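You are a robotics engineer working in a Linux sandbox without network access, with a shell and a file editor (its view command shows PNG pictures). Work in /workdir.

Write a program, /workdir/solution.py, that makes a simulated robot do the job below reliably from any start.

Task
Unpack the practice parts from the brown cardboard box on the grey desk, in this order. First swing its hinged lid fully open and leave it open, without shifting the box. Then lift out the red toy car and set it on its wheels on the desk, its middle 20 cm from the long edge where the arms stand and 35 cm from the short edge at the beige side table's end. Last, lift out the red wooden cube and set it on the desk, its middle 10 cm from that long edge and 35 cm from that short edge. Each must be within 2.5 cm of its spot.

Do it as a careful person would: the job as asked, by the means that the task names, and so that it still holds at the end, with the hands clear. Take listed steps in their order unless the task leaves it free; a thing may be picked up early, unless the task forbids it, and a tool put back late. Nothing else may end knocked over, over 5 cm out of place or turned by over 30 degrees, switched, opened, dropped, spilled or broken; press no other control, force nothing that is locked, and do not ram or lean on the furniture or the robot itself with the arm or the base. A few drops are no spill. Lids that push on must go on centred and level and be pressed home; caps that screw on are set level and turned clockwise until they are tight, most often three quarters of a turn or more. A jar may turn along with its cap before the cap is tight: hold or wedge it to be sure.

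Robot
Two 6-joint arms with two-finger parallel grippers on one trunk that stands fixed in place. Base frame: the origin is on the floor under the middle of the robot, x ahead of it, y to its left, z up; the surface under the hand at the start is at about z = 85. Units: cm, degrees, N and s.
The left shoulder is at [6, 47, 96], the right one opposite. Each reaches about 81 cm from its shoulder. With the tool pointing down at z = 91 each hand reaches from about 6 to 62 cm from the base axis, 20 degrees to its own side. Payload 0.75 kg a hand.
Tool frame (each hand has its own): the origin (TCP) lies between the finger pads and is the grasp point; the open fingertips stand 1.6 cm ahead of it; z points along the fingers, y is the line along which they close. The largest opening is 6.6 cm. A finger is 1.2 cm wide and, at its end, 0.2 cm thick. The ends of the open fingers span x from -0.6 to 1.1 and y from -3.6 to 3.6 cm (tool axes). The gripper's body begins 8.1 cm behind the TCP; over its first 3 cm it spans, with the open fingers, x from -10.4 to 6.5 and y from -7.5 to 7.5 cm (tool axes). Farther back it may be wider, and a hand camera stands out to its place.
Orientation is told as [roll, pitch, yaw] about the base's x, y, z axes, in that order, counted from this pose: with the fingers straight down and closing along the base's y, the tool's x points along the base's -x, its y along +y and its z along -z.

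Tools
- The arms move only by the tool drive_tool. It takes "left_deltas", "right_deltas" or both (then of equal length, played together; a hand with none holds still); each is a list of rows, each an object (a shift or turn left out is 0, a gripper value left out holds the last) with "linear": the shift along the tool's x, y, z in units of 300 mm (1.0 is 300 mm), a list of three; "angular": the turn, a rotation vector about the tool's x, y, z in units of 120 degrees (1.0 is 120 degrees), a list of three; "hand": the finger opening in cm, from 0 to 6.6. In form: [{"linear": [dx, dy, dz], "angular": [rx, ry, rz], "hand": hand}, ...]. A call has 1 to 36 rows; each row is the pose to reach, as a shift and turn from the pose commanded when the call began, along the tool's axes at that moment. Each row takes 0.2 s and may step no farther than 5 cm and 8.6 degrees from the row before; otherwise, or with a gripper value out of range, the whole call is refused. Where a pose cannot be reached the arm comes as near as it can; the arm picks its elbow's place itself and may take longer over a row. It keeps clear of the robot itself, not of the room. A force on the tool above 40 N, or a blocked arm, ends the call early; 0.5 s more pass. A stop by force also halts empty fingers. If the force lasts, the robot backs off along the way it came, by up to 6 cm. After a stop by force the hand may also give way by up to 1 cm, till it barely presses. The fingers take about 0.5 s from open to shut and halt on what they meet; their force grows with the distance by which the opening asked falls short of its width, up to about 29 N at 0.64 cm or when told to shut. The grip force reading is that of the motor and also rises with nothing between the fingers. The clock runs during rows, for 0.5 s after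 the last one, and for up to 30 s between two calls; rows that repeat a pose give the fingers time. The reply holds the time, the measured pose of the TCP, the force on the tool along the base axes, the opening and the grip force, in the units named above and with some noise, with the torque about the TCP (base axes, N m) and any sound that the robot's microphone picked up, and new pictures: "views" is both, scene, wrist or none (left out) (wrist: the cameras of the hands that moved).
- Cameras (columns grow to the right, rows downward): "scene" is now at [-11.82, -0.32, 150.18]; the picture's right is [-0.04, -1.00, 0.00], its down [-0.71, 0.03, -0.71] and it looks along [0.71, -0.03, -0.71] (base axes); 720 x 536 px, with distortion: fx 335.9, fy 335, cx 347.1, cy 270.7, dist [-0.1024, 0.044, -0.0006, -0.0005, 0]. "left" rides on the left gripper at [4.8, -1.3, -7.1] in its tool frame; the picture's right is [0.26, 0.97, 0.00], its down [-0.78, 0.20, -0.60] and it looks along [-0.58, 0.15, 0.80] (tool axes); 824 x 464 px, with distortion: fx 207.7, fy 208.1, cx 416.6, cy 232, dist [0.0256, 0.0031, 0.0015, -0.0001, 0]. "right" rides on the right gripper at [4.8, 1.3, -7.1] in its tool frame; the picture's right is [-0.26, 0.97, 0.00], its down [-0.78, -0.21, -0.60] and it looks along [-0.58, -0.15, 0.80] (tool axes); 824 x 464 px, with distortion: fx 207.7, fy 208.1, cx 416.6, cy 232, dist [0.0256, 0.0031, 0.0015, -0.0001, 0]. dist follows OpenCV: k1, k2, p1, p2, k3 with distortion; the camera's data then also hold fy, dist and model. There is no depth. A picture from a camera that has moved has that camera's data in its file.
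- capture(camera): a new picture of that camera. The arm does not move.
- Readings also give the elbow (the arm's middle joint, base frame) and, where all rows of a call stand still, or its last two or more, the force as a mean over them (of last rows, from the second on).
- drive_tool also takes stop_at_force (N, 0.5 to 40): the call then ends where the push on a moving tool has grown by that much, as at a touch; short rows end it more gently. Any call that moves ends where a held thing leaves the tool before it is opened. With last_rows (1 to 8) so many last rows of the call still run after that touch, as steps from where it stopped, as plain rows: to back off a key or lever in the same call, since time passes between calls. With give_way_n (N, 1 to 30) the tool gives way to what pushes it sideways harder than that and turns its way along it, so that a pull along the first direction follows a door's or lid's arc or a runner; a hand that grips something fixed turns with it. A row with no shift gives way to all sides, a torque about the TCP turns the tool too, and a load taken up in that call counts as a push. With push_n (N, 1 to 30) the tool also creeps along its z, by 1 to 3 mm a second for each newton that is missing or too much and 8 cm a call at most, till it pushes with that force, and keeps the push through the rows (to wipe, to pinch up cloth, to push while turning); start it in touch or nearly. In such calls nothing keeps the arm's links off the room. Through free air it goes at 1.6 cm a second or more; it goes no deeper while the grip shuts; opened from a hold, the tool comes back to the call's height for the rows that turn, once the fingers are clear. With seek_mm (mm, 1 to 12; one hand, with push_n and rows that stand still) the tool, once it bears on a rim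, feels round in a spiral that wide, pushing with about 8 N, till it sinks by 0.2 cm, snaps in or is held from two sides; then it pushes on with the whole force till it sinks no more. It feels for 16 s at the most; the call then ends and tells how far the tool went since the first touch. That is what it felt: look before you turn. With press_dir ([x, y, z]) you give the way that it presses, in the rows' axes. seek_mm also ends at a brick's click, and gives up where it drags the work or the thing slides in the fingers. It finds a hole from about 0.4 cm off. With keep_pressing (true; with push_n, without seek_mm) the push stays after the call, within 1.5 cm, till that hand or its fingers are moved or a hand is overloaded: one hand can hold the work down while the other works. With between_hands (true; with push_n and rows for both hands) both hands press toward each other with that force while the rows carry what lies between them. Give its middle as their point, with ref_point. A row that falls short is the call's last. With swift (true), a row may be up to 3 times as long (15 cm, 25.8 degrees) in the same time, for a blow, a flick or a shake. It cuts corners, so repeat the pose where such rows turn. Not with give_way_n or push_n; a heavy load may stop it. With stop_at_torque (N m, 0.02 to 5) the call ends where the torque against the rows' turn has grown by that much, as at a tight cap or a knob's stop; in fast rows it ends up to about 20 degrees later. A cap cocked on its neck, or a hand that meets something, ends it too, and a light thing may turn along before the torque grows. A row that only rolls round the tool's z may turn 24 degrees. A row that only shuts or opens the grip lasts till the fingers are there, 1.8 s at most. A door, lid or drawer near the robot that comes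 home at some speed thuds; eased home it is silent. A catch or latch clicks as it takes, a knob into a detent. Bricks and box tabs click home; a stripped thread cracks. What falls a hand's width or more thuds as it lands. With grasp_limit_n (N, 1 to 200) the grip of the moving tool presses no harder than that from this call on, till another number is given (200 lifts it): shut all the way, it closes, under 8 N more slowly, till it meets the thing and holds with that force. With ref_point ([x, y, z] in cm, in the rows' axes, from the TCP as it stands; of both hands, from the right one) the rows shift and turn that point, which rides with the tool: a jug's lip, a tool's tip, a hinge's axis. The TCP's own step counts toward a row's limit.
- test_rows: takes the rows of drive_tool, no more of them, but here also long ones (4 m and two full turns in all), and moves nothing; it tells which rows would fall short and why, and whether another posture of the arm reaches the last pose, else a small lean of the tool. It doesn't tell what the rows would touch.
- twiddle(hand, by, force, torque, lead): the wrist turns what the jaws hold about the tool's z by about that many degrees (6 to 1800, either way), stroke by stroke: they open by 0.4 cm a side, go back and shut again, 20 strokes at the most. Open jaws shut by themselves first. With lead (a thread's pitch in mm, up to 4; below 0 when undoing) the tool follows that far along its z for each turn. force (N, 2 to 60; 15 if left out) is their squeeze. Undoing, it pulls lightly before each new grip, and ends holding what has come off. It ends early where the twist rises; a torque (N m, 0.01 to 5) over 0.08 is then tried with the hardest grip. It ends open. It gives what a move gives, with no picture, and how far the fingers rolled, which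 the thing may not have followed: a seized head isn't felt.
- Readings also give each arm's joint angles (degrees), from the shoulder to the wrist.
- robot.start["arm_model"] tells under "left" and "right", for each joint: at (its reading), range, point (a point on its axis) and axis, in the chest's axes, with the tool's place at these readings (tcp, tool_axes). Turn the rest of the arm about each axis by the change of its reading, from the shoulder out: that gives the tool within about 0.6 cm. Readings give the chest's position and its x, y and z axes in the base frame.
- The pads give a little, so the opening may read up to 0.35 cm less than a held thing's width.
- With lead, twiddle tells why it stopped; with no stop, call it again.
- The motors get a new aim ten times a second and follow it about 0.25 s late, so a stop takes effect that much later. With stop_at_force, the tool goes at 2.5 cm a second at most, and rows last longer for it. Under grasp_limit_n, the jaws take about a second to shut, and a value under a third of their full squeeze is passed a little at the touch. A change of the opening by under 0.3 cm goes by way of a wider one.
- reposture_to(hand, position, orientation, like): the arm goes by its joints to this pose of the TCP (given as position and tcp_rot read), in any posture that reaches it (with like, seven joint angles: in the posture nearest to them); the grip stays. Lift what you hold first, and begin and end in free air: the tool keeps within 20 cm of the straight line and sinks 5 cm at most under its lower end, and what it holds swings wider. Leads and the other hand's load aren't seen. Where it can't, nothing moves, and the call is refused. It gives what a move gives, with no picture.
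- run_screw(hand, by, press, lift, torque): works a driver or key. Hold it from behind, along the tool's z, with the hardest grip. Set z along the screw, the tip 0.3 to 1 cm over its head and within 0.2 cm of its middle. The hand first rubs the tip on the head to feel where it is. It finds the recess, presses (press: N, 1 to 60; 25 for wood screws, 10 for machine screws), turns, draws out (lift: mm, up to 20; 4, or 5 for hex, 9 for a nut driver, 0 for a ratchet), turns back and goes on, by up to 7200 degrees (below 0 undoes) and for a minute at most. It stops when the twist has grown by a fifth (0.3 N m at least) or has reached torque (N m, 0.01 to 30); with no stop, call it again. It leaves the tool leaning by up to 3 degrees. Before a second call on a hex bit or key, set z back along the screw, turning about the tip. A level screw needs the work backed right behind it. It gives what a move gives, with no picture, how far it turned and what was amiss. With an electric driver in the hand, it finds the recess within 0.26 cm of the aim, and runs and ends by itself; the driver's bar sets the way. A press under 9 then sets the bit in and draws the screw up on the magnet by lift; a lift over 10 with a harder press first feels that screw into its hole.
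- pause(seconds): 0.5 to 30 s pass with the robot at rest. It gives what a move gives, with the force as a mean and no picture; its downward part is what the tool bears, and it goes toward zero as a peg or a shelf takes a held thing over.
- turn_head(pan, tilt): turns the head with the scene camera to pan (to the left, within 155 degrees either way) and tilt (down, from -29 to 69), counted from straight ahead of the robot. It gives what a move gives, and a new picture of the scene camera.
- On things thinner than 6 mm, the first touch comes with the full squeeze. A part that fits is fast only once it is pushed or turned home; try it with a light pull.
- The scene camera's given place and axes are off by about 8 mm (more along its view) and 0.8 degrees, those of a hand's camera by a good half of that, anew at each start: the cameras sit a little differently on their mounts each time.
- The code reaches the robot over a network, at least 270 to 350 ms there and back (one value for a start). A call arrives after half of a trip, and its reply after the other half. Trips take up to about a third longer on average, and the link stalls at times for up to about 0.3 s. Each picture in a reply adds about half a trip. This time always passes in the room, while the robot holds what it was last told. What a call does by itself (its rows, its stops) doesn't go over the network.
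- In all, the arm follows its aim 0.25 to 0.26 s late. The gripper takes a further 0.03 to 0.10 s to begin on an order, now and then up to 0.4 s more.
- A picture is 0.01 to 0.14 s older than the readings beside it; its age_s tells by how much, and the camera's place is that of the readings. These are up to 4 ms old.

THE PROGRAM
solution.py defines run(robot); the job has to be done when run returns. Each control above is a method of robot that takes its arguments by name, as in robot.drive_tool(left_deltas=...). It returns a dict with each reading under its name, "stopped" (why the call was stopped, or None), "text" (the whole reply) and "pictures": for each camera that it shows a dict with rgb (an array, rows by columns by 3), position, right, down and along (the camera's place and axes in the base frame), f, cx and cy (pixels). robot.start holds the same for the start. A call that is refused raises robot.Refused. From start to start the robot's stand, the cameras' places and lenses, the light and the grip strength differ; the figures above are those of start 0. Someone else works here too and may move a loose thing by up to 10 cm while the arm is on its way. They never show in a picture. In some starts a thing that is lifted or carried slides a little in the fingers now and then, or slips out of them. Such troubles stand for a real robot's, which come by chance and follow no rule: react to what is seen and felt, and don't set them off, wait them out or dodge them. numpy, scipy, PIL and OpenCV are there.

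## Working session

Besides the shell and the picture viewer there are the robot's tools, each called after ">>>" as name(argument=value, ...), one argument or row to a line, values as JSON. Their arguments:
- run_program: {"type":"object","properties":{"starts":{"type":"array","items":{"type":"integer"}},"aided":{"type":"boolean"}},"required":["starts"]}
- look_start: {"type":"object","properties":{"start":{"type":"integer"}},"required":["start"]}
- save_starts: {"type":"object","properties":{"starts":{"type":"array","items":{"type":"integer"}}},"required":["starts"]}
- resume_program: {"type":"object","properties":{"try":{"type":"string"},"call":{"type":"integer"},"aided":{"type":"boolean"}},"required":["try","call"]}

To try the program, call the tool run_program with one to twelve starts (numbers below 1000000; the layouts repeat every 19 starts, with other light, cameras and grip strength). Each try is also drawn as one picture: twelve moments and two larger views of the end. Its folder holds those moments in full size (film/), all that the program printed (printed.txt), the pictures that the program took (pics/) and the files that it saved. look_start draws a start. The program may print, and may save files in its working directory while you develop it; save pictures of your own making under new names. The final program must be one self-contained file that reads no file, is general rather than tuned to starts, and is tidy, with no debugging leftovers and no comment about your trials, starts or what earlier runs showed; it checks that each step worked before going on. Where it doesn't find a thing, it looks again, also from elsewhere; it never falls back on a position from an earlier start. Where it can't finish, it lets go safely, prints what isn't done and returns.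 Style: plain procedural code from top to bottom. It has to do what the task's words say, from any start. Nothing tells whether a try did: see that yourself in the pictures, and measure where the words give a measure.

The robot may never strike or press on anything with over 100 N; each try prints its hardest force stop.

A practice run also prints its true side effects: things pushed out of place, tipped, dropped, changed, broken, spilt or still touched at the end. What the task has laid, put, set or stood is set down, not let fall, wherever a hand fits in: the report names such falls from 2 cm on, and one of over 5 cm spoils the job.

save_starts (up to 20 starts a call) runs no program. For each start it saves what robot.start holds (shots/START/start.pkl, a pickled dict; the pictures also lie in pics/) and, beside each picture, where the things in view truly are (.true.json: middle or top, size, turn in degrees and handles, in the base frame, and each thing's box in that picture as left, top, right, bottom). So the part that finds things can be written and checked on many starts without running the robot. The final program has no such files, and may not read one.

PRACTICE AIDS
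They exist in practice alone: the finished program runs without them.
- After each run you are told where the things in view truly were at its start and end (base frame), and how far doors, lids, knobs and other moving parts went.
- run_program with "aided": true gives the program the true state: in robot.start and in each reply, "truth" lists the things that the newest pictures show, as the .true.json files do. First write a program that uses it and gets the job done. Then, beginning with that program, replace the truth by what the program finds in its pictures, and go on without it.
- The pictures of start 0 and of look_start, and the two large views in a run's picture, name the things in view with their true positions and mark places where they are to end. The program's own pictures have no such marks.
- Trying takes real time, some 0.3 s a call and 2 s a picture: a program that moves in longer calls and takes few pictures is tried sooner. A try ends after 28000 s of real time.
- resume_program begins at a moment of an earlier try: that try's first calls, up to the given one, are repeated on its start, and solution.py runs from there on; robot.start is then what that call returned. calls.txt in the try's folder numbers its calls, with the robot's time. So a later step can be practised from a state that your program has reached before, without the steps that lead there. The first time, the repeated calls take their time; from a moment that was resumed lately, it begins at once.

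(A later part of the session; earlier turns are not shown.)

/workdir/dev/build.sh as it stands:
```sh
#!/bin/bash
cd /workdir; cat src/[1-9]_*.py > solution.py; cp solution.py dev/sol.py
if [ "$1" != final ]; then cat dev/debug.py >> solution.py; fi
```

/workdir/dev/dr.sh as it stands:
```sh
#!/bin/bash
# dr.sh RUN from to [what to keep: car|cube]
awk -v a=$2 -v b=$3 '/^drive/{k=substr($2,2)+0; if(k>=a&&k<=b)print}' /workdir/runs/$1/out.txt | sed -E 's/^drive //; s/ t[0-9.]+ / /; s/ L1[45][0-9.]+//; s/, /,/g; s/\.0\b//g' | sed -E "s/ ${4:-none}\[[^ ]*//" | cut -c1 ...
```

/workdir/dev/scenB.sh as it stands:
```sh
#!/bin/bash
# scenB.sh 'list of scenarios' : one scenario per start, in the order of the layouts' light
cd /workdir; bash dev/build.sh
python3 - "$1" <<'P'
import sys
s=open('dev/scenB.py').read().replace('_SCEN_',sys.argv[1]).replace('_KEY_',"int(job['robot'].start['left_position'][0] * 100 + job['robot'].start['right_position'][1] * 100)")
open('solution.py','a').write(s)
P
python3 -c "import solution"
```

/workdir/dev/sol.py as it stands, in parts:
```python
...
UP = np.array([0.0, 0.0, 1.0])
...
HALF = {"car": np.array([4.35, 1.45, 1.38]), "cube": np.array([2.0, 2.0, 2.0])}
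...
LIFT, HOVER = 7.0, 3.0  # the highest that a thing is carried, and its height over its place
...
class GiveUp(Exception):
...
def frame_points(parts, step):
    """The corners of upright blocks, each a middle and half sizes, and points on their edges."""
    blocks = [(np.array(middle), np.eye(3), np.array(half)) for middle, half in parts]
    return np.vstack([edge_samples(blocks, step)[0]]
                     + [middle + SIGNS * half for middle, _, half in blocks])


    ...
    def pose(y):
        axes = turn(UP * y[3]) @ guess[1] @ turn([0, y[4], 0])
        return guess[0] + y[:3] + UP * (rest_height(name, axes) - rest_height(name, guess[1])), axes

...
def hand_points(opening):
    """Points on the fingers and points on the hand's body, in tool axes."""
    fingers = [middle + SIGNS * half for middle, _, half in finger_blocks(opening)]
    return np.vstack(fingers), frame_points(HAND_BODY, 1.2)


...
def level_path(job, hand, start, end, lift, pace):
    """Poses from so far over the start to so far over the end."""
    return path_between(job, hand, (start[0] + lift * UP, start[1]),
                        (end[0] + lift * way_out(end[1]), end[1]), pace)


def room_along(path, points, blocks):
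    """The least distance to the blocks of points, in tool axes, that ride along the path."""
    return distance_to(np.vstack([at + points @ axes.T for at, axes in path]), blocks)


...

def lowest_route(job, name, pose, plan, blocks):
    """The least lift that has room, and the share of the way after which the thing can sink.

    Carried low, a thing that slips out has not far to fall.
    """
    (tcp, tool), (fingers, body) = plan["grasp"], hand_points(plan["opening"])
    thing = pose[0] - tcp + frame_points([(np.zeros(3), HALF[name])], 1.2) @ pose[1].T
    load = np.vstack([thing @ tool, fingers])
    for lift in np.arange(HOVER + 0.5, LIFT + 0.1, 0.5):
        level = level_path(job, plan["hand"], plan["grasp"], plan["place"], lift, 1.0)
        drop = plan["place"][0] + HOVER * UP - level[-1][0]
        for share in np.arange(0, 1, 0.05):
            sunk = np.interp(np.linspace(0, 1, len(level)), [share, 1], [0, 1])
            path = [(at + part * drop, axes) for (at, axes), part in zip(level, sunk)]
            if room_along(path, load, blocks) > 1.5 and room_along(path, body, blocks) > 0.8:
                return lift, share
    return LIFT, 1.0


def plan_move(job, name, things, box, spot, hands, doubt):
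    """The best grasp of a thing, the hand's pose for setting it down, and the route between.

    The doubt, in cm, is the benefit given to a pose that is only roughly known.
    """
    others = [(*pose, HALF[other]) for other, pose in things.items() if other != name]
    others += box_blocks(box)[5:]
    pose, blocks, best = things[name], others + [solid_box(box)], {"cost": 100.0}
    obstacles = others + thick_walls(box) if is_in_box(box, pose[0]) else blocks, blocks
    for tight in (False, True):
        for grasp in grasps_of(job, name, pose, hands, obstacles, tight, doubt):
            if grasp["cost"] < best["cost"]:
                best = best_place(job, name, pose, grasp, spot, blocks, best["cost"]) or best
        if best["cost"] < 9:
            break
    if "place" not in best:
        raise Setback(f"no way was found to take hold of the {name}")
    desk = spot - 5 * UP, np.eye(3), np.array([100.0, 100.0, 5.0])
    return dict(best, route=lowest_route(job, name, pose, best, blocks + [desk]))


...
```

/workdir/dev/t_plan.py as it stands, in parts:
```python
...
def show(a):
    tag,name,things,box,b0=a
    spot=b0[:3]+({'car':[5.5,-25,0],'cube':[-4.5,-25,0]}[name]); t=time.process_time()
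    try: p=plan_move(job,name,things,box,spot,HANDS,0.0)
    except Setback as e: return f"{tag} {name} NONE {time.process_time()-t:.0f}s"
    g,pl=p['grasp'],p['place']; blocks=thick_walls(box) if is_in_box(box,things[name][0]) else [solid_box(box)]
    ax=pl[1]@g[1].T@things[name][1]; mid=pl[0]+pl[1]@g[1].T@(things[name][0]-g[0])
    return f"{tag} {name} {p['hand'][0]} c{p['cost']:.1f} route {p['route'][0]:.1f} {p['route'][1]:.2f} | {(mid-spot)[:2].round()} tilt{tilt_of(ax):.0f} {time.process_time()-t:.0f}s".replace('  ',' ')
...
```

```bash
cd /workdir && python3 dev/ev.py 043_start2 043_start3 043_start1 043_start13 2>&1 | cut -c1-210 | awk '!s[$0]++' | head -90
```

```text
== 043_start2
#1 see  | 
  #12 BOX [ 35.9  14.9 -90. ] l n3 [29.69, 14.04, 92.95]  w6.61
  #15 BOX [ 36.3  14.8 -89. ] l n6 [32.73, 13.16, 98.0]  w6.61
#21 see car[-0.09 -6.08 1.78] yaw-90 up1.0 cube[0.41 7.22 2.35] yaw0 up1.0 | car[36.5,8.7,87.0]/-89/0 cube[36.2,21.8,87.4]/-89/0
  #21 plan 'right' c (2.51) o (4.04) ([35.3,7.6,87.7]),([0.,0.57,-0.82]),([-1.,0.01,0.])
#22 see car[ 0.07 -6.03 1.77] yaw-87 up1.0 cube[0.08 7.19 2.35] yaw4 up1.0 | car[36.5,8.7,87.0]/-89/0 cube[36.2,21.8,87.4]/-89/0
  #22 plan 'right' c (4.61) o (4.04) ([36.4,8.4,86.9]),([-0.02,0.5,-0.87]),([-1.,-0.05,0.])
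DROPPED
  #32 BOX [ 37.7 -52.3 165. ] r n26 [27.98, -38.02, 104.32]  w6.0
== 043_start3
  #13 BOX [ 40.9  14.9 -90. ] l n3 [35.84, 14.06, 94.81]  w6.6
  #18 BOX [ 41.3  14.8 -90. ] l n3 [55.57, 12.35, 96.97]  w6.59
#21 see car[ 0.07 -6.02 1.78] yaw-93 up1.0 cube[0.45 7.18 2.35] yaw-2 up1.0 | car[41.1,8.8,87.0]/-89/0 cube[41.0,21.8,87.4]/-89/0
  #21 plan 'right' c (2.96) o (4.04) ([41.6,6.9,87.7]),([0.03,0.64,-0.77]),([-1.,0.05,0.])
#22 see car[-0.02 -5.94 1.77] yaw-91 up1.0 cube[-0.02 7.28 2.36] yaw88 up1.0 | car[41.1,8.8,87.0]/-89/0 cube[41.0,21.8,87.4]/-89/0
  #22 plan 'right' c (5.25) o (4.04) ([40.9,9.,87.7]),([0.01,0.57,-0.82]),([-1.,0.02,0.])
#30 see car[-0.31 -6.12 1.78] yaw-96 up1.0 cube[0.5 7.2 2.35] yaw-2 up1.0 | car[40.8,8.7,87.0]/-94/0 cube[41.0,21.8,87.4]/-89/0
  #30 plan 'right' c (4.05) o (4.04) ([41.1,6.8,87.7]),([0.06,0.57,-0.82]),([-0.99,0.11,0.])
#31 see car[-0.28 -5.99 1.77] yaw-96 up1.0 cube[-0.02 7.32 2.36] yaw3 up1.0 | car[40.8,8.7,87.0]/-94/0 cube[41.0,21.8,87.4]/-89/0
  #31 plan 'right' c (10.36) o (4.04) ([40.5,9.3,87.8]),([0.06,0.57,-0.82]),([-0.99,0.11,0.])
  #41 BOX [ 36.   12.8 -93. ] r n25 [28.1, -38.19, 105.74]  w6.01
#42 see car[ 0.22 -5.78 1.76] yaw-104 up-1.0 cube[0.28 7.21 2.35] yaw86 up1.0 | car[36.0,6.9,86.5]/-99/179 cube[36.4,19.8,87.4]/-93/0
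  #42 plan 'right' c (16.63) o (3.87) ([36.4,5.2,88.7]),([-0.07,0.53,-0.84]),([-0.95,0.23,0.22])
#43 see car[ 0.36 -5.77 1.76] yaw-101 up-1.0 cube[-0.04 7.34 2.36] yaw-6 up1.0 | car[36.0,6.9,86.5]/-99/179 cube[36.4,19.8,87.4]/-93/0
  #43 plan 'right' c (19.01) o (3.87) ([35.7,7.,88.8]),([-0.12,0.45,-0.88]),([-0.96,0.18,0.22])
#66 see car[ 12.3 -24.29  1.68] yaw-161 up-0.4 cube[0.3 7.19 2.35] yaw-3 up1.0 | car[47.3,-12.3,86.6]/-159/113 cube[36.4,19.8,87.4]/-93/0
  #66 plan 'right' c (4.32) o (4.69) ([47.7,-14.8,88.2]),([-0.13,0.37,-0.92]),([-0.29,0.87,0.39])
#67 see car[ 12.7 -24.25  1.67] yaw-159 up-0.4 cube[-0.08 7.16 2.36] yaw-8 up1.0 | car[47.3,-12.3,86.6]/-159/113 cube[36.4,19.8,87.4]/-93/0
  #67 plan 'right' c (4.37) o (4.69) ([47.8,-12.2,87.7]),([-0.06,0.39,-0.92]),([-0.33,0.86,0.39])
#89 see car[ 10.53 -23.62  1.38] yaw-103 up1.0 cube[0.27 7.15 2.35] yaw-3 up1.0 | car[45.3,-11.2,86.6]/-100/0 cube[36.4,19.8,87.4]/-93/0
  #89 plan 'right' c (0.32) o (5.34) ([45.3,-13.6,87.1]),([0.06,0.25,-0.97]),([0.98,-0.22,0.])
#90 see car[ 10.67 -20.98  1.38] yaw-102 up1.0 | car[45.3,-11.2,86.6]/-100/0 cube[36.4,19.8,87.4]/-93/0
  #90 plan 'right' c (0.46) o (5.34) ([45.6,-11.1,86.9]),([0.09,0.41,-0.91]),([0.98,-0.21,0.])
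#94 see car[ 8.69 -38.24  1.38] yaw-100 up1.0 cube[0.3 7.19 2.35] yaw87 up1.0 | car[42.6,-25.6,86.6]/-100/0 cube[36.4,19.8,87.4]/-93/0
  #94 plan 'right' c (0.28) o (5.34) ([42.5,-28.1,87.1]),([0.03,0.17,-0.98]),([0.98,-0.17,0.])
#95 see car[ 9.21 -35.89  1.38] yaw-104 up1.0 | car[42.6,-25.6,86.6]/-100/0 cube[36.4,19.8,87.4]/-93/0
  #95 plan 'right' c (0.43) o (5.34) ([43.1,-25.9,86.8]),([0.1,0.41,-0.91]),([0.97,-0.23,0.])
#113 see car[ 11.86 -21.97  1.38] yaw-86 up1.0 cube[0.25 7.16 2.35] yaw-3 up1.0 | car[46.7,-9.6,86.6]/-86/0 cube[36.4,19.8,87.4]/-93/0
  #113 plan 'left' c (2.57) o (6.4) ([37.1,18.2,88.7]),([0.5,-0.03,-0.87]),([0.06,1.,0.])
#114 see car[ 12.29 -21.21  1.38] yaw83 up1.0 cube[0.02 7.1 2.35] yaw-7 up1.0 | car[46.7,-9.6,86.6]/-86/0 cube[36.4,19.8,87.4]/-93/0
  #114 plan 'left' c (2.38) o (6.4) ([36.9,19.1,89.4]),([0.5,-0.06,-0.87]),([0.12,0.99,0.])
#136 see car[ 11.93 -21.98  1.38] yaw-87 up1.0 cube[ 1.34 -23.42  1.95] yaw24 up1.0 | car[46.7,-9.6,86.6]/-86/0 cube[36.1,-10.6,87.0]/-155/0
== 043_start1
  #11 BOX [ 35.9   9.9 -90. ] l n4 [30.93, 10.92, 91.45]  w6.6
  #18 BOX [ 36.3   9.9 -90. ] l n3 [50.95, 9.67, 96.02]  w6.6
#21 see car[-0.06 -6.01 1.78] yaw-92 up1.0 cube[0.36 7.16 2.35] yaw-3 up1.0 | car[36.0,3.8,87.0]/-90/0 cube[35.9,16.8,87.4]/-90/0
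  #21 plan 'right' c (2.18) o (4.54) ([36.3,3.6,87.7]),([0.01,0.42,-0.91]),([-1.,0.03,0.])
#22 see car[ 0.04 -6.01 1.78] yaw-89 up1.0 cube[0.09 7.38 2.36] yaw1 up1.0 | car[36.0,3.8,87.0]/-90/0 cube[35.9,16.8,87.4]/-90/0
  #22 plan 'right' c (2.89) o (4.04) ([35.9,4.1,87.2]),([-0.01,0.42,-0.91]),([-1.,-0.02,0.])
  #29 BOX [ 35.9   9.9 -90. ] r n9 [35.62, 3.92, 91.97]  w2.81
#39 see car[ 1.78 -28.61  1.38] yaw-124 up1.0 cube[0.35 7.2 2.35] yaw-2 up1.0 | car[38.1,-18.6,86.6]/-123/0 cube[35.9,16.9,87.4]/-90/0
  #39 plan 'right' c (0.2) o (5.34) ([38.5,-18.7,87.]),([0.,0.,-1.]),([-0.82,0.57,0.])
#40 see car[ 1.73 -28.77  1.38] yaw-122 up1.0 | car[38.1,-18.6,86.6]/-123/0 cube[35.9,16.9,87.4]/-90/0
  #40 plan 'right' c (0.15) o (5.34) ([38.4,-18.3,86.6]),([0.,0.,-1.]),([-0.85,0.53,0.])
#43 see car[ 9.05 -17.81  1.38] yaw-127 up1.0 cube[0.33 7.22 2.35] yaw-2 up1.0 | car[45.1,-7.9,86.6]/-123/0 cube[35.9,16.9,87.4]/-90/0
  #43 plan 'right' c (1.87) o (5.34) ([45.,-8.6,87.3]),([0.34,0.46,-0.82]),([-0.8,0.6,0.])
#44 see car[ 9.2 -17.87  1.38] yaw-123 up1.0 cube[0.02 7.66 2.36] yaw5 up1.0 | car[45.1,-7.9,86.6]/-123/0 cube[35.9,16.9,87.4]/-90/0
  #44 plan 'right' c (2.18) o (4.54) ([44.6,-7.8,87.3]),([0.27,0.42,-0.87]),([-0.84,0.54,0.])
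  #53 BOX [ 33.6  10.  -97. ] r n9 [40.82, -14.7, 92.4]  w2.81
#66 see car[ 10.09 -23.24  1.38] yaw-94 up1.0 cube[0.21 7.17 2.35] yaw-4 up1.0 | car[40.9,-14.2,86.6]/-94/0 cube[34.5,17.0,87.4]/-97/0
  #66 plan 'left' c (1.71) o (6.4) ([34.9,16.9,88.7]),([0.57,-0.04,-0.82]),([0.08,1.,0.])
#67 see car[ 10.12 -21.19  1.38] yaw89 up1.0 cube[0.07 6.98 2.36] yaw86 up1.0 | car[40.9,-14.2,86.6]/-94/0 cube[34.5,17.0,87.4]/-97/0
  #67 plan 'left' c (1.73) o (6.4) ([33.4,17.5,87.9]),([0.5,-0.04,-0.87]),([0.07,1.,-0.])
#88 see car[ 10.11 -23.24  1.38] yaw-94 up1.0 cube[ -1.56 -25.21  1.95] yaw24 up1.0 | car[40.9,-14.2,86.6]/-94/0 cube[29.1,-14.7,87.0]/-156/0
  #88 plan 'right' c (0.0) o (6.4) ([29.6,-14.9,87.4]),([0.,0.,-1.]),([-0.4,0.92,0.])
#89 see car[ 9.97 -23.29  1.36] yaw-96 up1.0 cube[ -1.27 -25.38  1.95] yaw25 up1.0 | car[40.9,-14.2,86.6]/-94/0 cube[29.1,-14.7,87.0]/-156/0
  #89 plan 'right' c (0.02) o (6.4) ([29.1,-14.2,87.1]),([0.,0.,-1.]),([-0.43,0.9,0.])
#110 see car[ 10.1 -23.21  1.38] yaw-94 up1.0 cube[ 0.14 -24.85  1.95] yaw26 up1.0 | car[40.9,-14.2,86.6]/-94/0 cube[30.8,-14.6,87.0]/-154/0
== 043_start13
  #10 BOX [ 35.9  14.9 -90. ] l n4 [32.12, 16.28, 90.96]  w6.6
#21 see car[-0.  -6.03 1.78] yaw-93 up1.0 cube[0.31 7.14 2.35] yaw0 up1.0 | car[36.1,8.8,87.0]/-90/0 cube[36.1,21.9,87.4]/-90/0
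  #21 plan 'right' c (2.69) o (4.04) ([37.1,8.,87.7]),([0.03,0.57,-0.82]),([-1.,0.05,0.])
#22 see car[ 0.02 -6.04 1.77] yaw-91 up1.0 cube[-0.01 7.22 2.36] yaw-1 up1.0 | car[36.1,8.8,87.0]/-90/0 cube[36.1,21.9,87.4]/-90/0
  #22 plan 'right' c (3.67) o (4.04) ([36.2,8.6,87.4]),([0.01,0.57,-0.82]),([-1.,0.02,0.])
#31 see car[ 2.05 -5.86 1.78] yaw-98 up1.0 cube[0.3 7.14 2.35] yaw-0 up1.0 | car[38.2,8.9,87.0]/-95/0 cube[36.2,21.9,87.4]/-90/0
  #31 plan 'right' c (9.26) o (4.04) ([39.2,7.7,87.7]),([0.07,0.49,-0.87]),([-0.99,0.14,0.])
#32 see car[ 2.09 -6.02 1.78] yaw-96 up1.0 cube[-0.16 6.98 2.36] yaw-1 up1.0 | car[38.2,8.9,87.0]/-95/0 cube[36.2,21.9,87.4]/-90/0
  #32 plan 'right' c (11.22) o (3.87) ([37.9,8.1,87.9]),([0.25,0.4,-0.88]),([-0.97,0.1,-0.22])
#44 see car[-3.27 -7.96 1.78] yaw-91 up1.0 cube[-2.77 7.06 2.35] yaw90 up1.0 | car[33.4,7.0,87.0]/-90/0 cube[33.6,22.0,87.4]/-90/0
  #44 plan 'left' c (14.51) o (4.14) ([35.1,7.4,88.3]),([-0.44,-0.08,-0.9]),([-0.9,0.01,0.44])
#45 see car[-2.92 -7.89 1.78] yaw-90 up1.0 cube[-2.78 7.19 2.35] yaw-2 up1.0 | car[33.4,7.0,87.0]/-90/0 cube[33.6,22.0,87.4]/-90/0
  #45 plan 'left' c (21.05) o (3.87) ([34.2,8.7,88.4]),([-0.21,-0.34,-0.92]),([-0.97,0.01,0.22])
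  #51 BOX [ 36.4  14.9 -90. ] l n3 [34.32, 8.04, 88.68]  w2.83
  #52 BOX [ 36.   14.9 -91. ] l n8 [34.01, 8.6, 92.52]  w2.38
#69 see car[ 5.31 -25.46  1.38] yaw-14 up1.0 cube[-2.72 7.09 2.35] yaw1 up1.0 | car[40.8,-10.8,86.6]/-16/0 cube[33.5,22.0,87.4]/-91/0
  #69 plan 'left' c (1.6) o (6.4) ([34.6,21.4,88.1]),([-0.42,-0.01,-0.91]),([0.02,-1.,0.])
#71 see car[ 5.46 -25.46  1.38] yaw-19 up1.0 cube[-2.8  6.94 2.35] yaw-2 up1.0 | car[40.8,-10.8,86.6]/-16/0 cube[33.5,22.0,87.4]/-91/0
  #71 plan 'left' c (1.65) o (6.4) ([33.6,22.4,88.6]),([-0.42,0.02,-0.91]),([-0.04,-1.,0.])
#96 see car[ 5.21 -25.5  1.38] yaw-14 up1.0 cube[ -5.43 -25.1  1.95] yaw43 up1.0 | car[40.8,-10.8,86.6]/-16/0 cube[30.2,-10.2,87.0]/42/0
```

View /workdir/runs/043_start2/film.png

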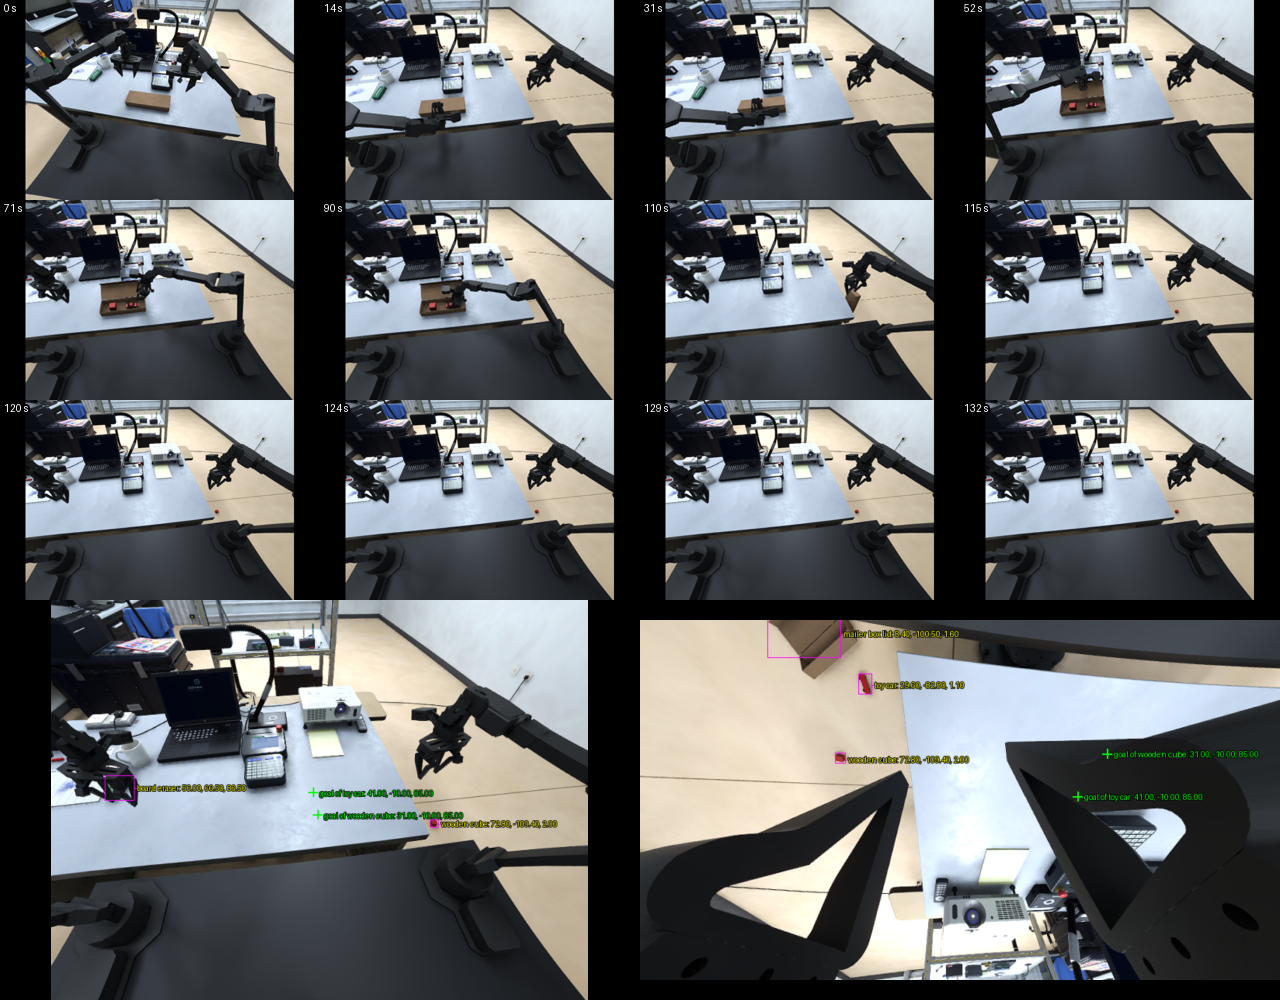

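```bash
cd /workdir && bash dev/dr.sh 043_start2 28 33 cube; echo; bash dev/dr.sh 043_start3 38 41 cube; echo; bash dev/dr.sh 043_start1 49 55 cube; grep -o "'route': .*" runs/043_start1/out.txt | tr '\n' ' '; grep -E "^drive #5[0-4] " runs/043_start1/out.txt | grep -o " L[0-9.]*" | tr '\n' ' '
```

```text
#28 r n3 [36.3,8.5,86.95] [-4.1,-27,96] F[-4.5,-7.7,3.3] w2.81  car[36.6,8.8,87]/-89/0 B[36.4,14.8]/-88
#29 r n9 [36.14,8.28,91.72] [-2.1,-24.9,95.2] F[-0.9,-1.1,-11] w2.81  car[36.2,8.6,91.6]/-88/4 B[36.3,14.8]/-89
#30 r n18 [35.49,9.89,97.87] [-78.3,-7.7,99.1] F[0.7,4.6,4.6] w2.81  car[37.1,8.9,96.6]/-115/72 B[36.3,14.8]/-89
#31 r n12 [35.4,9.84,93.34] [-77.8,-5.1,99.4] F[-4.9,-18.9,11.5] w2.81  car[37,8.7,92.1]/-114/73 B[36.3,14.8]/-89
#32 r n26 [27.98,-38.02,104.32] [1.1,3.5,22.3] F[1.3,0.5,-9.3] w6  car[32.2,-55.5,63.6]/-161/72 B[37.7,-52.3]/165
#33 r n1 [28,-38.11,104.4] [1.5,3.5,22.2] F[-0.3,1,-9.3] w6  car[29.9,-82.3,1.4]/2/159

#38 r n9 [40.15,9.41,92.59] [0.6,-34.2,83] F[-0.2,-1.2,-9.6] w2.79  car[40.7,8.6,91.6]/-94/2 B[41,14.8]/-90
#39 r n19 [40.14,10.91,99.28] [-79.5,-14.9,103.8] F[1.3,4.7,4.4] w2.79  car[42.5,9.3,99.1]/-113/74 B[41,14.8]/-90
#40 r n12 [40.12,10.84,93.4] [-77.5,-12.5,103.2] F[0.3,2.3,4] w2.79  car[42.5,9.3,93.3]/-113/74 B[41,14.8]/-90
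#41 r n25 [28.1,-38.19,105.74] [1.6,2,22.4] F[-0.1,0.2,-9.2] w6.01  car[36,6.9,86.5]/-99/179 B[36,12.8]/-93

#49 r n2 [44.28,-8.17,86.96] [-2.9,-27.6,60.6] F[-5.9,-7.2,4.7] w4.51  car[45.1,-7.9,86.6]/-123/0 B[35.9,9.9]/-90
#50 r n3 [44.34,-8.09,86.95] [-2.9,-27.9,60.5] F[-2.8,-2.4,5] w2.81  car[45,-7.8,86.6]/-123/0 B[35.9,9.9]/-90
#51 r n8 [44.08,-8.35,91.28] [-1.9,-25.1,60.2] F[-0.1,-0.5,-10.2] w2.81  car[44.7,-8,90.9]/-123/3 B[35.9,9.9]/-90
#52 r n3 [44.35,-8.08,94.02] [-2.9,-27.7,60.7] F[6.9,5.6,-6.9] w2.81  car[45,-7.8,93.7]/-123/0 B[35.6,10]/-91
#53 r n9 [40.82,-14.7,92.4] [-5.1,-30,91.7] F[0.3,-0.2,5.5] w2.81  car[41.2,-14.1,92.3]/-93/5 B[33.6,10]/-97
#54 r n8 [40.49,-14.92,88.85] [-2.7,-28.1,90.8] F[-1,-1.3,4.3] w2.81  car[40.8,-14.3,88.7]/-93/2 B[33.6,10]/-97
#55 r n1 [40.41,-14.98,88.52] [-2.7,-28,90.7] F[2.8,1.2,6] w2.81  car[40.8,-14.4,88.3]/-93/2 B[33.6,10]/-97
'route': array([6.5 , 0.65])} 'route': array([6.  , 0.65])} 'route': array([3.5, 0. ])} 'route': array([3.5, 0. ])} 'route': array([7., 1.])} 'route': array([7., 1.])} 'route': array([6.5, 0.8])} 'route': array([6. , 0.8])} 'route': array([3.5, 0. ])} 'route': array([3.5, 0. ])}  L150.0  L150.0  L149.9  L143.3  L143.3 
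```

```bash
cd /workdir && python3 - <<'P'
p='src/6_plan.py'; s=open(p).read()
a=s.index('def lowest_route'); b=s.index('def plan_move')
s=s[:a]+'''def lowest_route(job, name, pose, plan, blocks):
    """The lift, and the share of the way after which the thing sinks toward its place.

    It is the lowest route that has room, so that a thing that slips out has not far to fall;
    failing that, it is the one that lacks the least room.
    """
    (tcp, tool), (fingers, body) = plan["grasp"], hand_points(plan["opening"])
    thing = pose[0] - tcp + frame_points([(np.zeros(3), HALF[name])], 1.2) @ pose[1].T
    load, lack = np.vstack([thing @ tool, fingers]), {}
    for lift in np.arange(HOVER + 0.5, LIFT + 0.1, 0.5):
        level = level_path(job, plan["hand"], plan["grasp"], plan["place"], lift, 1.0)
        drop = plan["place"][0] + HOVER * UP - level[-1][0]
        for share in np.arange(0, 1, 0.05):
            sunk = np.interp(np.linspace(0, 1, len(level)), [share, 1], [0, 1])
            path = [(at + part * drop, axes) for (at, axes), part in zip(level, sunk)]
            lack[lift, share] = max(1.5 - room_along(path, load, blocks),
                                    0.8 - room_along(path, body, blocks))
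            if lack[lift, share] < 0:
                return lift, share
    return min(lack, key=lack.get)


'''+s[b:]
open(p,'w').write(s)
P
bash dev/build.sh; cd dev; cat > t_plan5.py <<'P'
from t_plan import *
import sol
_lr=sol.lowest_route
def lr(job,name,pose,plan,blocks):
    t=time.process_time(); r=_lr(job,name,pose,plan,blocks); t=time.process_time()-t
    (tcp, tool), (fingers, body) = plan["grasp"], hand_points(plan["opening"])
    thing = pose[0] - tcp + frame_points([(np.zeros(3), HALF[name])], 1.2) @ pose[1].T
    level = level_path(job, plan["hand"], plan["grasp"], plan["place"], r[0], 1.0)
    drop = plan["place"][0] + HOVER * UP - level[-1][0]
    sunk = np.interp(np.linspace(0, 1, len(level)), [r[1], 1], [0, 1])
    path = [(at + part * drop, axes) for (at, axes), part in zip(level, sunk)]
    global note; note=f" rooms {room_along(path,thing@tool,blocks):.1f} {room_along(path,fingers,blocks):.1f} {room_along(path,body,blocks):.1f} {t:.1f}s"
    return r
sol.lowest_route=lr
def show2(a):
    global note; note=''
    return show(a)+note
if __name__=='__main__':
  C=[]
  for c in ((35.5,10),(40.5,15)):
    b0=np.r_[c,85,0,150.]; box=b0+[.5,0,0,0,0]
    for x,y,yaw,rot in ((0,-6,-90,(0,0,0)),(9.1,-17.8,-123,(0,0,0)),(8,-19,-90,(0,0,0)),(0,-6,-30,(0,0,0)),(0,-6,-10,(0,0,0)),(0,-6,-90,(90,0,0)),(0,-6,-90,(180,0,0)),(0,-19.3,-90,(0,0,0)),(2,-17,0,(0,0,0)),(-7.5,-6,-90,(0,0,0))):
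        T={'car':pose('car',box,x,y,yaw,rot),'cube':pose('cube',box,0,7,0)}; C.append(((x,y,yaw,max(rot,key=abs)),'car',T,box,b0))
    for x,y,yaw in ((0,7,0),(-2,8,45),(0,-17,10),(9,-17,0),(10,-27,0),(-7.3,0,0)):
        T={'car':pose('car',box,5.1,-25,-90),'cube':pose('cube',box,x,y,yaw)}; C.append(((x,y,yaw),'cube',T,box,b0))
  print(*Pool(2).map(show2,C),sep='\n')
P
python3 t_plan5.py
```

```text
(0, -6, -90, 0) car r c3.5 route 6.5 0.65 | [0. 0.] tilt0 3s rooms 1.8 2.4 4.3 0.9s
(9.1, -17.8, -123, 0) car r c2.7 route 3.5 0.00 | [0. 0.] tilt0 1s rooms 0.4 2.1 6.4 0.6s
(8, -19, -90, 0) car r c0.8 route 3.5 0.00 | [0. 0.] tilt0 1s rooms 0.8 3.4 2.8 0.5s
(0, -6, -30, 0) car r c9.8 route 6.5 0.65 | [0. 0.] tilt0 10s rooms 1.6 2.7 4.9 0.9s
(0, -6, -10, 0) car r c5.2 route 7.0 0.55 | [0. 0.] tilt0 6s rooms 1.0 3.0 8.1 1.2s
(0, -6, -90, 90) car r c7.7 route 7.0 0.60 | [0. 0.] tilt38 3s rooms 1.5 3.0 2.2 1.1s
(0, -6, -90, 180) car l c12.4 route 7.0 0.75 | [0. 0.] tilt126 5s rooms 1.3 2.5 1.5 0.9s
(0, -19.3, -90, 0) car r c0.7 route 6.0 0.00 | [0. 0.] tilt0 1s rooms 1.7 3.4 4.8 0.3s
(2, -17, 0, 0) car r c11.4 route 6.0 0.00 | [0. 0.] tilt0 3s rooms 1.6 3.4 7.4 0.5s
(-7.5, -6, -90, 0) car r c11.1 route 6.5 0.65 | [0. 0.] tilt0 4s rooms 1.6 2.5 8.9 1.0s
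(0, 7, 0) cube l c2.3 route 6.5 0.80 | [0. 0.] tilt0 3s rooms 1.9 3.4 5.3 1.4s
(-2, 8, 45) cube l c8.8 route 7.0 0.75 | [0. 0.] tilt0 3s rooms 1.1 2.1 1.6 2.4s
(0, -17, 10) cube r c2.4 route 6.0 0.00 | [0. 0.] tilt0 1s rooms 1.6 3.2 6.7 0.4s
(9, -17, 0) cube r c1.0 route 6.0 0.00 | [0. 0.] tilt0 1s rooms 0.8 1.9 4.0 0.9s
(10, -27, 0) cube r c0.0 route 4.5 0.50 | [0. 0.] tilt0 1s rooms 1.6 2.6 4.7 0.3s
(-7.3, 0, 0) cube l c1.7 route 6.5 0.70 | [0. 0.] tilt0 2s rooms 1.8 2.5 4.2 1.1s
(0, -6, -90, 0) car r c5.7 route 6.5 0.60 | [0. 0.] tilt0 5s rooms 1.5 2.5 4.4 1.0s
(9.1, -17.8, -123, 0) car r c2.5 route 3.5 0.00 | [0. 0.] tilt0 1s rooms 0.4 2.1 6.4 0.6s
(8, -19, -90, 0) car r c1.3 route 7.0 0.00 | [0. 0.] tilt0 1s rooms 0.8 3.4 7.0 0.5s
(0, -6, -30, 0) car l c13.8 route 7.0 0.60 | [0. 0.] tilt0 8s rooms 1.6 2.7 4.2 1.0s
(0, -6, -10, 0) car l c10.5 route 7.0 0.90 | [-2. 3.] tilt0 9s rooms 1.6 2.6 4.4 0.8s
(0, -6, -90, 90) car l c8.4 route 7.0 0.65 | [0. 0.] tilt38 3s rooms 0.8 3.1 2.9 1.8s
(0, -6, -90, 180) car l c11.0 route 7.0 0.70 | [0. 0.] tilt126 4s rooms 1.6 2.5 3.7 0.9s
(0, -19.3, -90, 0) car r c0.8 route 6.0 0.00 | [0. 0.] tilt0 1s rooms 1.8 3.4 7.4 0.4s
(2, -17, 0, 0) car r c11.2 route 6.0 0.00 | [0. 0.] tilt0 3s rooms 1.6 3.4 7.4 0.5s
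(-7.5, -6, -90, 0) car r c11.9 route 6.5 0.65 | [0. 0.] tilt0 4s rooms 1.7 2.4 8.6 1.0s
(0, 7, 0) cube l c1.3 route 6.5 0.80 | [0. 0.] tilt0 3s rooms 1.9 3.4 5.3 1.4s
(-2, 8, 45) cube l c7.8 route 7.0 0.75 | [0. 0.] tilt0 3s rooms 1.1 2.3 1.7 2.2s
(0, -17, 10) cube r c2.5 route 6.0 0.00 | [0. 0.] tilt0 1s rooms 1.6 3.2 6.7 0.4s
(9, -17, 0) cube r c2.7 route 4.0 0.25 | [0. 0.] tilt0 1s rooms 0.8 2.2 5.6 0.9s
(10, -27, 0) cube r c0.4 route 4.5 0.45 | [0. 0.] tilt0 1s rooms 1.5 2.6 6.0 0.3s
(-7.3, 0, 0) cube l c1.2 route 6.5 0.70 | [0. 0.] tilt0 2s rooms 1.7 2.4 4.8 1.0s
```

```bash
cd /workdir && python3 - <<'P'
p='src/6_plan.py'; s=open(p).read()
s=s.replace('''    failing that, it is the one that lacks the least room.
''','''    failing that, a low one that lacks little room.
''')
s=s.replace("    return min(lack, key=lack.get)\n","    return min(lack, key=lambda route: lack[route] + 0.2 * route[0])\n")
open(p,'w').write(s)
P
bash dev/build.sh; cd dev; python3 t_plan5.py | awk '{r=$(NF-3); if (r<1.5) print}'; cd ..; bash dev/scenB.sh "[[('car',(9.0,-19.5),57,0,3)],[('car',(1,-27),None,72,3)],[('car',(0,-19.8),90,0,2.5),('cube',(-2,8),45,0,3.4)]]"
```

```text
(9.1, -17.8, -123, 0) car r c2.7 route 3.5 0.00 | [0. 0.] tilt0 1s rooms 0.4 2.1 6.4 0.6s
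(8, -19, -90, 0) car r c0.8 route 3.5 0.00 | [0. 0.] tilt0 1s rooms 0.8 3.4 2.8 0.5s
(0, -6, -10, 0) car r c5.2 route 7.0 0.55 | [0. 0.] tilt0 6s rooms 1.0 3.0 8.1 1.2s
(0, -6, -90, 180) car l c12.4 route 7.0 0.75 | [0. 0.] tilt126 5s rooms 1.3 2.5 1.5 0.9s
(-2, 8, 45) cube l c8.8 route 7.0 0.75 | [0. 0.] tilt0 3s rooms 1.1 2.1 1.6 2.3s
(9, -17, 0) cube r c1.0 route 3.5 0.50 | [0. 0.] tilt0 1s rooms 0.7 1.5 2.4 0.9s
(9.1, -17.8, -123, 0) car r c2.5 route 3.5 0.00 | [0. 0.] tilt0 1s rooms 0.4 2.1 6.4 0.6s
(8, -19, -90, 0) car r c1.3 route 3.5 0.00 | [0. 0.] tilt0 1s rooms 0.7 3.4 5.4 0.5s
(0, -6, -90, 90) car l c8.4 route 7.0 0.65 | [0. 0.] tilt38 3s rooms 0.8 3.1 2.9 1.8s
(-2, 8, 45) cube l c7.8 route 7.0 0.75 | [0. 0.] tilt0 3s rooms 1.1 2.3 1.7 2.2s
(9, -17, 0) cube r c2.7 route 4.0 0.25 | [0. 0.] tilt0 1s rooms 0.8 2.2 5.6 0.9s
```

>>> run_program(
  starts=[1,2,6,10,15,16],
  aided=true,
)

```text
start 1: the program ran to its end; ended at 255 s after 85 calls; force stops 0; side effects: none; picture: runs/044_start1/film.png
truly, at the start (base frame, cm): mailer box lid middle [34.4, 10.0, 89.3], turned to -0.0 degrees (shut 0.0, open 150.0); grey desk front strip top [33.5, 20.0, 85.0], turned -90.0 degrees; cardboard mailer box middle [35.5, 10.0, 87.2], turned -90.0 degrees; pendant reset key middle [60.2, 1.6, 89.7], slid to -0.0 (shut 0.0, open 0.2); teach pendant middle [64.9, 3.7, 88.1], turned -89.0 degrees
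truly, at the end (base frame, cm): mailer box lid middle [46.3, 9.9, 93.4], turned to 146.2 degrees (shut 0.0, open 150.0); toy car middle [40.9, -14.5, 86.6], turned -99.0 degrees; grey desk front strip top [33.5, 20.0, 85.0], turned -90.0 degrees; wooden cube middle [29.7, -15.3, 87.0], turned -149.0 degrees; toy car wheel middle [40.4, -17.1, 85.7], turned to 779.7 degrees (shut 0.0, open 360.0); toy car wheel middle [41.3, -11.9, 85.7], turned to 685.5 degrees (shut 0.0, open 360.0); cardboard mailer box middle [36.1, 9.9, 87.2], turned -90.0 degrees; board eraser middle [56.0, 61.5, 86.5], turned -6.0 degrees
truly, parts that move: mailer box lid turns from 0 (shut) to 150 (open) degrees: -0 at the start, -0 to 150 on the way, 146.2 at the end; pendant reset key slides from 0 (shut) to 2 (open) mm: -0 at the start, -0 to -0 on the way, -0 at the end; toy car wheel turns from 0 (shut) to 360 (open) degrees: 1.8 at the start, -1.4 to 1.8 on the way, -1.4 at the end; pendant teach switch turns from 0 (shut) to 70 (open) degrees: 0 at the start, 0 to 0 on the way, 0 at the end; emergency stop button slides from 0 (shut) to 4 (open) mm: 0 at the start, 0 to 0 on the way, 0 at the end; laptop space bar slides from 0 (shut) to 2 (open) mm: -0 at the start, -0 to -0 on the way, -0 at the end; toy car wheel turns from 0 (shut) to 360 (open) degrees: -0.8 at the start, -0.8 to -0.8 on the way, -0.8 at the end; toy car wheel turns from 0 (shut) to 360 (open) degrees: -1.4 at the start, -1.4 to -1.4 on the way, -1.4 at the end
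scenario 0 [('car', (9.0, -19.5), 57, 0, 3)]
Once more: the car has moved
Done: the lid is open, and the car and the cube are on their spots.

start 2: the program ran to its end; ended at 223 s after 83 calls; force stops 0; side effects: none; picture: runs/044_start2/film.png
truly, at the start (base frame, cm): mailer box lid middle [34.4, 15.0, 89.3], turned to -0.0 degrees (shut 0.0, open 150.0); grey desk front strip top [33.5, 25.0, 85.0], turned -90.0 degrees; cardboard mailer box middle [35.5, 15.0, 87.2], turned -90.0 degrees; pendant reset key middle [60.2, 6.6, 89.7], slid to -0.0 (shut 0.0, open 0.2); teach pendant middle [64.9, 8.7, 88.1], turned -89.0 degrees
truly, at the end (base frame, cm): mailer box lid middle [46.7, 14.9, 93.1], turned to 150.0 degrees (shut 0.0, open 150.0); toy car middle [41.7, -9.5, 86.6], turned -96.0 degrees; grey desk front strip top [33.5, 25.0, 85.0], turned -90.0 degrees; wooden cube middle [30.1, -10.2, 87.0], turned -148.0 degrees; cardboard mailer box middle [36.3, 14.8, 87.2], turned -89.0 degrees; toy car wheel middle [41.4, -12.2, 85.7], turned to -2.5 degrees (shut 0.0, open 360.0); board eraser middle [56.0, 66.5, 86.5], turned -6.0 degrees
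truly, parts that move: mailer box lid turns from 0 (shut) to 150 (open) degrees: -0 at the start, -0 to 150 on the way, 150 at the end; pendant reset key slides from 0 (shut) to 2 (open) mm: -0 at the start, -0 to -0 on the way, -0 at the end; toy car wheel turns from 0 (shut) to 360 (open) degrees: 1.6 at the start, -2.5 to 1.6 on the way, -2.5 at the end; pendant teach switch turns from 0 (shut) to 70 (open) degrees: 0 at the start, 0 to 0 on the way, 0 at the end; emergency stop button slides from 0 (shut) to 4 (open) mm: 0 at the start, 0 to 0 on the way, 0 at the end; laptop space bar slides from 0 (shut) to 2 (open) mm: -0 at the start, -0 to -0 on the way, -0 at the end; toy car wheel turns from 0 (shut) to 360 (open) degrees: -0.6 at the start, -0.6 to -0.6 on the way, -0.6 at the end; toy car wheel turns from 0 (shut) to 360 (open) degrees: -0.3 at the start, -0.3 to -0.3 on the way, -0.3 at the end
scenario 0 [('car', (9.0, -19.5), 57, 0, 3)]
Done: the lid is open, and the car and the cube are on their spots.

start 6: the program ran to its end; ended at 240 s after 88 calls; force stops 0; side effects: none; picture: runs/044_start6/film.png
truly, at the start (base frame, cm): mailer box lid middle [39.4, 15.0, 89.3], turned to -0.0 degrees (shut 0.0, open 150.0); grey desk front strip top [38.5, 25.0, 85.0], turned -90.0 degrees; cardboard mailer box middle [40.5, 15.0, 87.2], turned -90.0 degrees; pendant reset key middle [65.2, 6.6, 89.7], slid to -0.0 (shut 0.0, open 0.2)
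truly, at the end (base frame, cm): mailer box lid middle [51.7, 14.8, 93.1], turned to 150.0 degrees (shut 0.0, open 150.0); toy car middle [46.3, -9.8, 86.6], turned -83.0 degrees; grey desk front strip top [38.5, 25.0, 85.0], turned -90.0 degrees; wooden cube middle [35.6, -11.0, 87.0], turned -149.0 degrees; cardboard mailer box middle [41.2, 14.9, 87.2], turned -90.0 degrees; toy car wheel middle [46.6, -12.4, 85.7], turned to -6.5 degrees (shut 0.0, open 360.0); toy car wheel middle [45.9, -7.2, 85.7], turned to -11.6 degrees (shut 0.0, open 360.0)
truly, parts that move: mailer box lid turns from 0 (shut) to 150 (open) degrees: -0 at the start, -0 to 150 on the way, 150 at the end; pendant reset key slides from 0 (shut) to 2 (open) mm: -0 at the start, -0 to -0 on the way, -0 at the end; toy car wheel turns from 0 (shut) to 360 (open) degrees: 0.6 at the start, -4.6 to 6.7 on the way, 6.7 at the end; pendant teach switch turns from 0 (shut) to 70 (open) degrees: 0 at the start, 0 to 0 on the way, 0 at the end; emergency stop button slides from 0 (shut) to 4 (open) mm: 0 at the start, 0 to 0 on the way, 0 at the end; laptop space bar slides from 0 (shut) to 2 (open) mm: -0 at the start, -0 to -0 on the way, -0 at the end; toy car wheel turns from 0 (shut) to 360 (open) degrees: -4.6 at the start, -4.6 to -4.6 on the way, -4.6 at the end; toy car wheel turns from 0 (shut) to 360 (open) degrees: -3.7 at the start, -3.7 to -3.7 on the way, -3.7 at the end
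scenario 0 [('car', (9.0, -19.5), 57, 0, 3)]
Done: the lid is open, and the car and the cube are on their spots.

start 10: the program ran to its end; ended at 289 s after 101 calls; force stops 0; side effects: none; picture: runs/044_start10/film.png
truly, at the start (base frame, cm): mailer box lid middle [34.4, 10.0, 89.3], turned to -0.0 degrees (shut 0.0, open 150.0); grey desk front strip top [33.5, 20.0, 85.0], turned -90.0 degrees; cardboard mailer box middle [35.5, 10.0, 87.2], turned -90.0 degrees; pendant reset key middle [60.2, 1.6, 89.7], slid to -0.0 (shut 0.0, open 0.2); teach pendant middle [64.9, 3.7, 88.1], turned -89.0 degrees
truly, at the end (base frame, cm): mailer box lid middle [45.6, 9.8, 93.1], turned to 150.0 degrees (shut 0.0, open 150.0); toy car middle [41.2, -14.4, 86.6], turned -90.0 degrees; grey desk front strip top [33.5, 20.0, 85.0], turned -90.0 degrees; wooden cube middle [30.1, -15.6, 87.0], turned -61.0 degrees; toy car wheel middle [41.2, -17.0, 85.7], turned to 5.8 degrees (shut 0.0, open 360.0); toy car wheel middle [41.2, -11.7, 85.7], turned to 32.4 degrees (shut 0.0, open 360.0); cardboard mailer box middle [35.2, 9.7, 87.2], turned -89.0 degrees; board eraser middle [56.0, 61.5, 86.5], turned -6.0 degrees
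truly, parts that move: mailer box lid turns from 0 (shut) to 150 (open) degrees: -0 at the start, -0 to 150 on the way, 150 at the end; pendant reset key slides from 0 (shut) to 2 (open) mm: -0 at the start, -0 to -0 on the way, -0 at the end; toy car wheel turns from 0 (shut) to 360 (open) degrees: 1.9 at the start, -1.5 to 1.9 on the way, -1.5 at the end; pendant teach switch turns from 0 (shut) to 70 (open) degrees: 0 at the start, 0 to 0 on the way, 0 at the end; emergency stop button slides from 0 (shut) to 4 (open) mm: 0 at the start, 0 to 0 on the way, 0 at the end; laptop space bar slides from 0 (shut) to 2 (open) mm: -0 at the start, -0 to -0 on the way, -0 at the end; toy car wheel turns from 0 (shut) to 360 (open) degrees: -1.5 at the start, -1.5 to -1.5 on the way, -1.5 at the end; toy car wheel turns from 0 (shut) to 360 (open) degrees: -1.2 at the start, -1.2 to -1.2 on the way, -1.2 at the end
scenario 2 [('car', (0, -19.8), 90, 0, 2.5), ('cube', (-2, 8), 45, 0, 3.4)]
Done: the lid is open, and the car and the cube are on their spots.

start 15: the program ran to its end; ended at 343 s after 113 calls; force stops 0; side effects: none; picture: runs/044_start15/film.png
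truly, at the start (base frame, cm): mailer box lid middle [34.4, 15.0, 89.3], turned to -0.0 degrees (shut 0.0, open 150.0); grey desk front strip top [33.5, 25.0, 85.0], turned -90.0 degrees; cardboard mailer box middle [35.5, 15.0, 87.2], turned -90.0 degrees; pendant reset key middle [60.2, 6.6, 89.7], slid to -0.0 (shut 0.0, open 0.2); teach pendant middle [64.9, 8.7, 88.1], turned -89.0 degrees
truly, at the end (base frame, cm): mailer box lid middle [46.2, 16.5, 93.1], turned to 150.0 degrees (shut 0.0, open 150.0); toy car middle [40.7, -8.9, 86.6], turned -95.0 degrees; grey desk front strip top [33.5, 25.0, 85.0], turned -90.0 degrees; wooden cube middle [31.0, -10.0, 87.0], turned -75.0 degrees; cardboard mailer box middle [35.8, 16.5, 87.2], turned -90.0 degrees; toy car wheel middle [40.5, -11.6, 85.7], turned to 135.2 degrees (shut 0.0, open 360.0); toy car wheel middle [40.9, -6.3, 85.7], turned to -10.7 degrees (shut 0.0, open 360.0); board eraser middle [56.0, 66.5, 86.5], turned -6.0 degrees
truly, parts that move: mailer box lid turns from 0 (shut) to 150 (open) degrees: -0 at the start, -0 to 150 on the way, 150 at the end; pendant reset key slides from 0 (shut) to 2 (open) mm: -0 at the start, -0 to -0 on the way, -0 at the end; toy car wheel turns from 0 (shut) to 360 (open) degrees: 0.4 at the start, -2 to 0.4 on the way, -2 at the end; pendant teach switch turns from 0 (shut) to 70 (open) degrees: 0 at the start, 0 to 0 on the way, 0 at the end; emergency stop button slides from 0 (shut) to 4 (open) mm: 0 at the start, 0 to 0 on the way, 0 at the end; toy car wheel turns from 0 (shut) to 360 (open) degrees: -2 at the start, -2 to -2 on the way, -2 at the end; toy car wheel turns from 0 (shut) to 360 (open) degrees: -2.1 at the start, -2.1 to -2.1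 on the way, -2.1 at the end; toy car wheel turns from 0 (shut) to 360 (open) degrees: -12.3 at the start, -12.3 to -12.3 on the way, -12.3 at the end
scenario 2 [('car', (0, -19.8), 90, 0, 2.5), ('cube', (-2, 8), 45, 0, 3.4)]
Once more: the right arm was stopped: stopped in row 10 (right hand): the held thing left the tool; the commanded pose is now the measured one
Done: the lid is open, and the car and the cube are on their spots.

start 16: the program ran to its end; ended at 633 s after 154 calls; force stops 0; side effects: none; picture: runs/044_start16/film.png
truly, at the start (base frame, cm): mailer box lid middle [34.4, 15.0, 89.3], turned to -0.0 degrees (shut 0.0, open 150.0); grey desk front strip top [33.5, 25.0, 85.0], turned -90.0 degrees; cardboard mailer box middle [35.5, 15.0, 87.2], turned -90.0 degrees; pendant reset key middle [60.2, 6.6, 89.7], slid to -0.0 (shut 0.0, open 0.2)
truly, at the end (base frame, cm): mailer box lid middle [46.7, 14.7, 93.1], turned to 150.0 degrees (shut 0.0, open 150.0); toy car middle [59.0, -10.4, 86.6], turned -174.0 degrees; grey desk front strip top [33.5, 25.0, 85.0], turned -90.0 degrees; wooden cube middle [36.4, 21.8, 87.4], turned -91.0 degrees; cardboard mailer box middle [36.2, 14.9, 87.2], turned -91.0 degrees; board eraser middle [56.0, 66.5, 86.5], turned -6.0 degrees; toy car wheel middle [56.4, -10.7, 85.7], turned to -1815.6 degrees (shut 0.0, open 360.0)
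truly, parts that move: mailer box lid turns from 0 (shut) to 150 (open) degrees: -0 at the start, -0 to 150 on the way, 150 at the end; pendant reset key slides from 0 (shut) to 2 (open) mm: -0 at the start, -0 to -0 on the way, -0 at the end; toy car wheel turns from 0 (shut) to 360 (open) degrees: 2.5 at the start, -1815.6 to 2.5 on the way, -1815.6 at the end; pendant teach switch turns from 0 (shut) to 70 (open) degrees: 0 at the start, 0 to 0 on the way, 0 at the end; emergency stop button slides from 0 (shut) to 4 (open) mm: 0 at the start, 0 to 0 on the way, 0 at the end; laptop space bar slides from 0 (shut) to 2 (open) mm: -0 at the start, -0 to -0 on the way, -0 at the end; toy car wheel turns from 0 (shut) to 360 (open) degrees: 0.7 at the start, 0.7 to 0.7 on the way, 0.7 at the end; toy car wheel turns from 0 (shut) to 360 (open) degrees: 1 at the start, 1 to 1 on the way, 1 at the end
scenario 1 [('car', (1, -27), None, 72, 3)]
Once more: the right arm was stopped: stopped in row 8 (right hand): the held thing left the tool; the commanded pose is now the measured one
Once more: the car is not where it was
Once more: the car is not where it was
Once more: the car is not where it was
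Once more: the car is not where it was
Once more: the car is not where it was
Once more: the car is not where it was
Once more: the car is not where it was
Once more: the car is not where it was
Not done: car, cube (too many attempts with the car failed).
```

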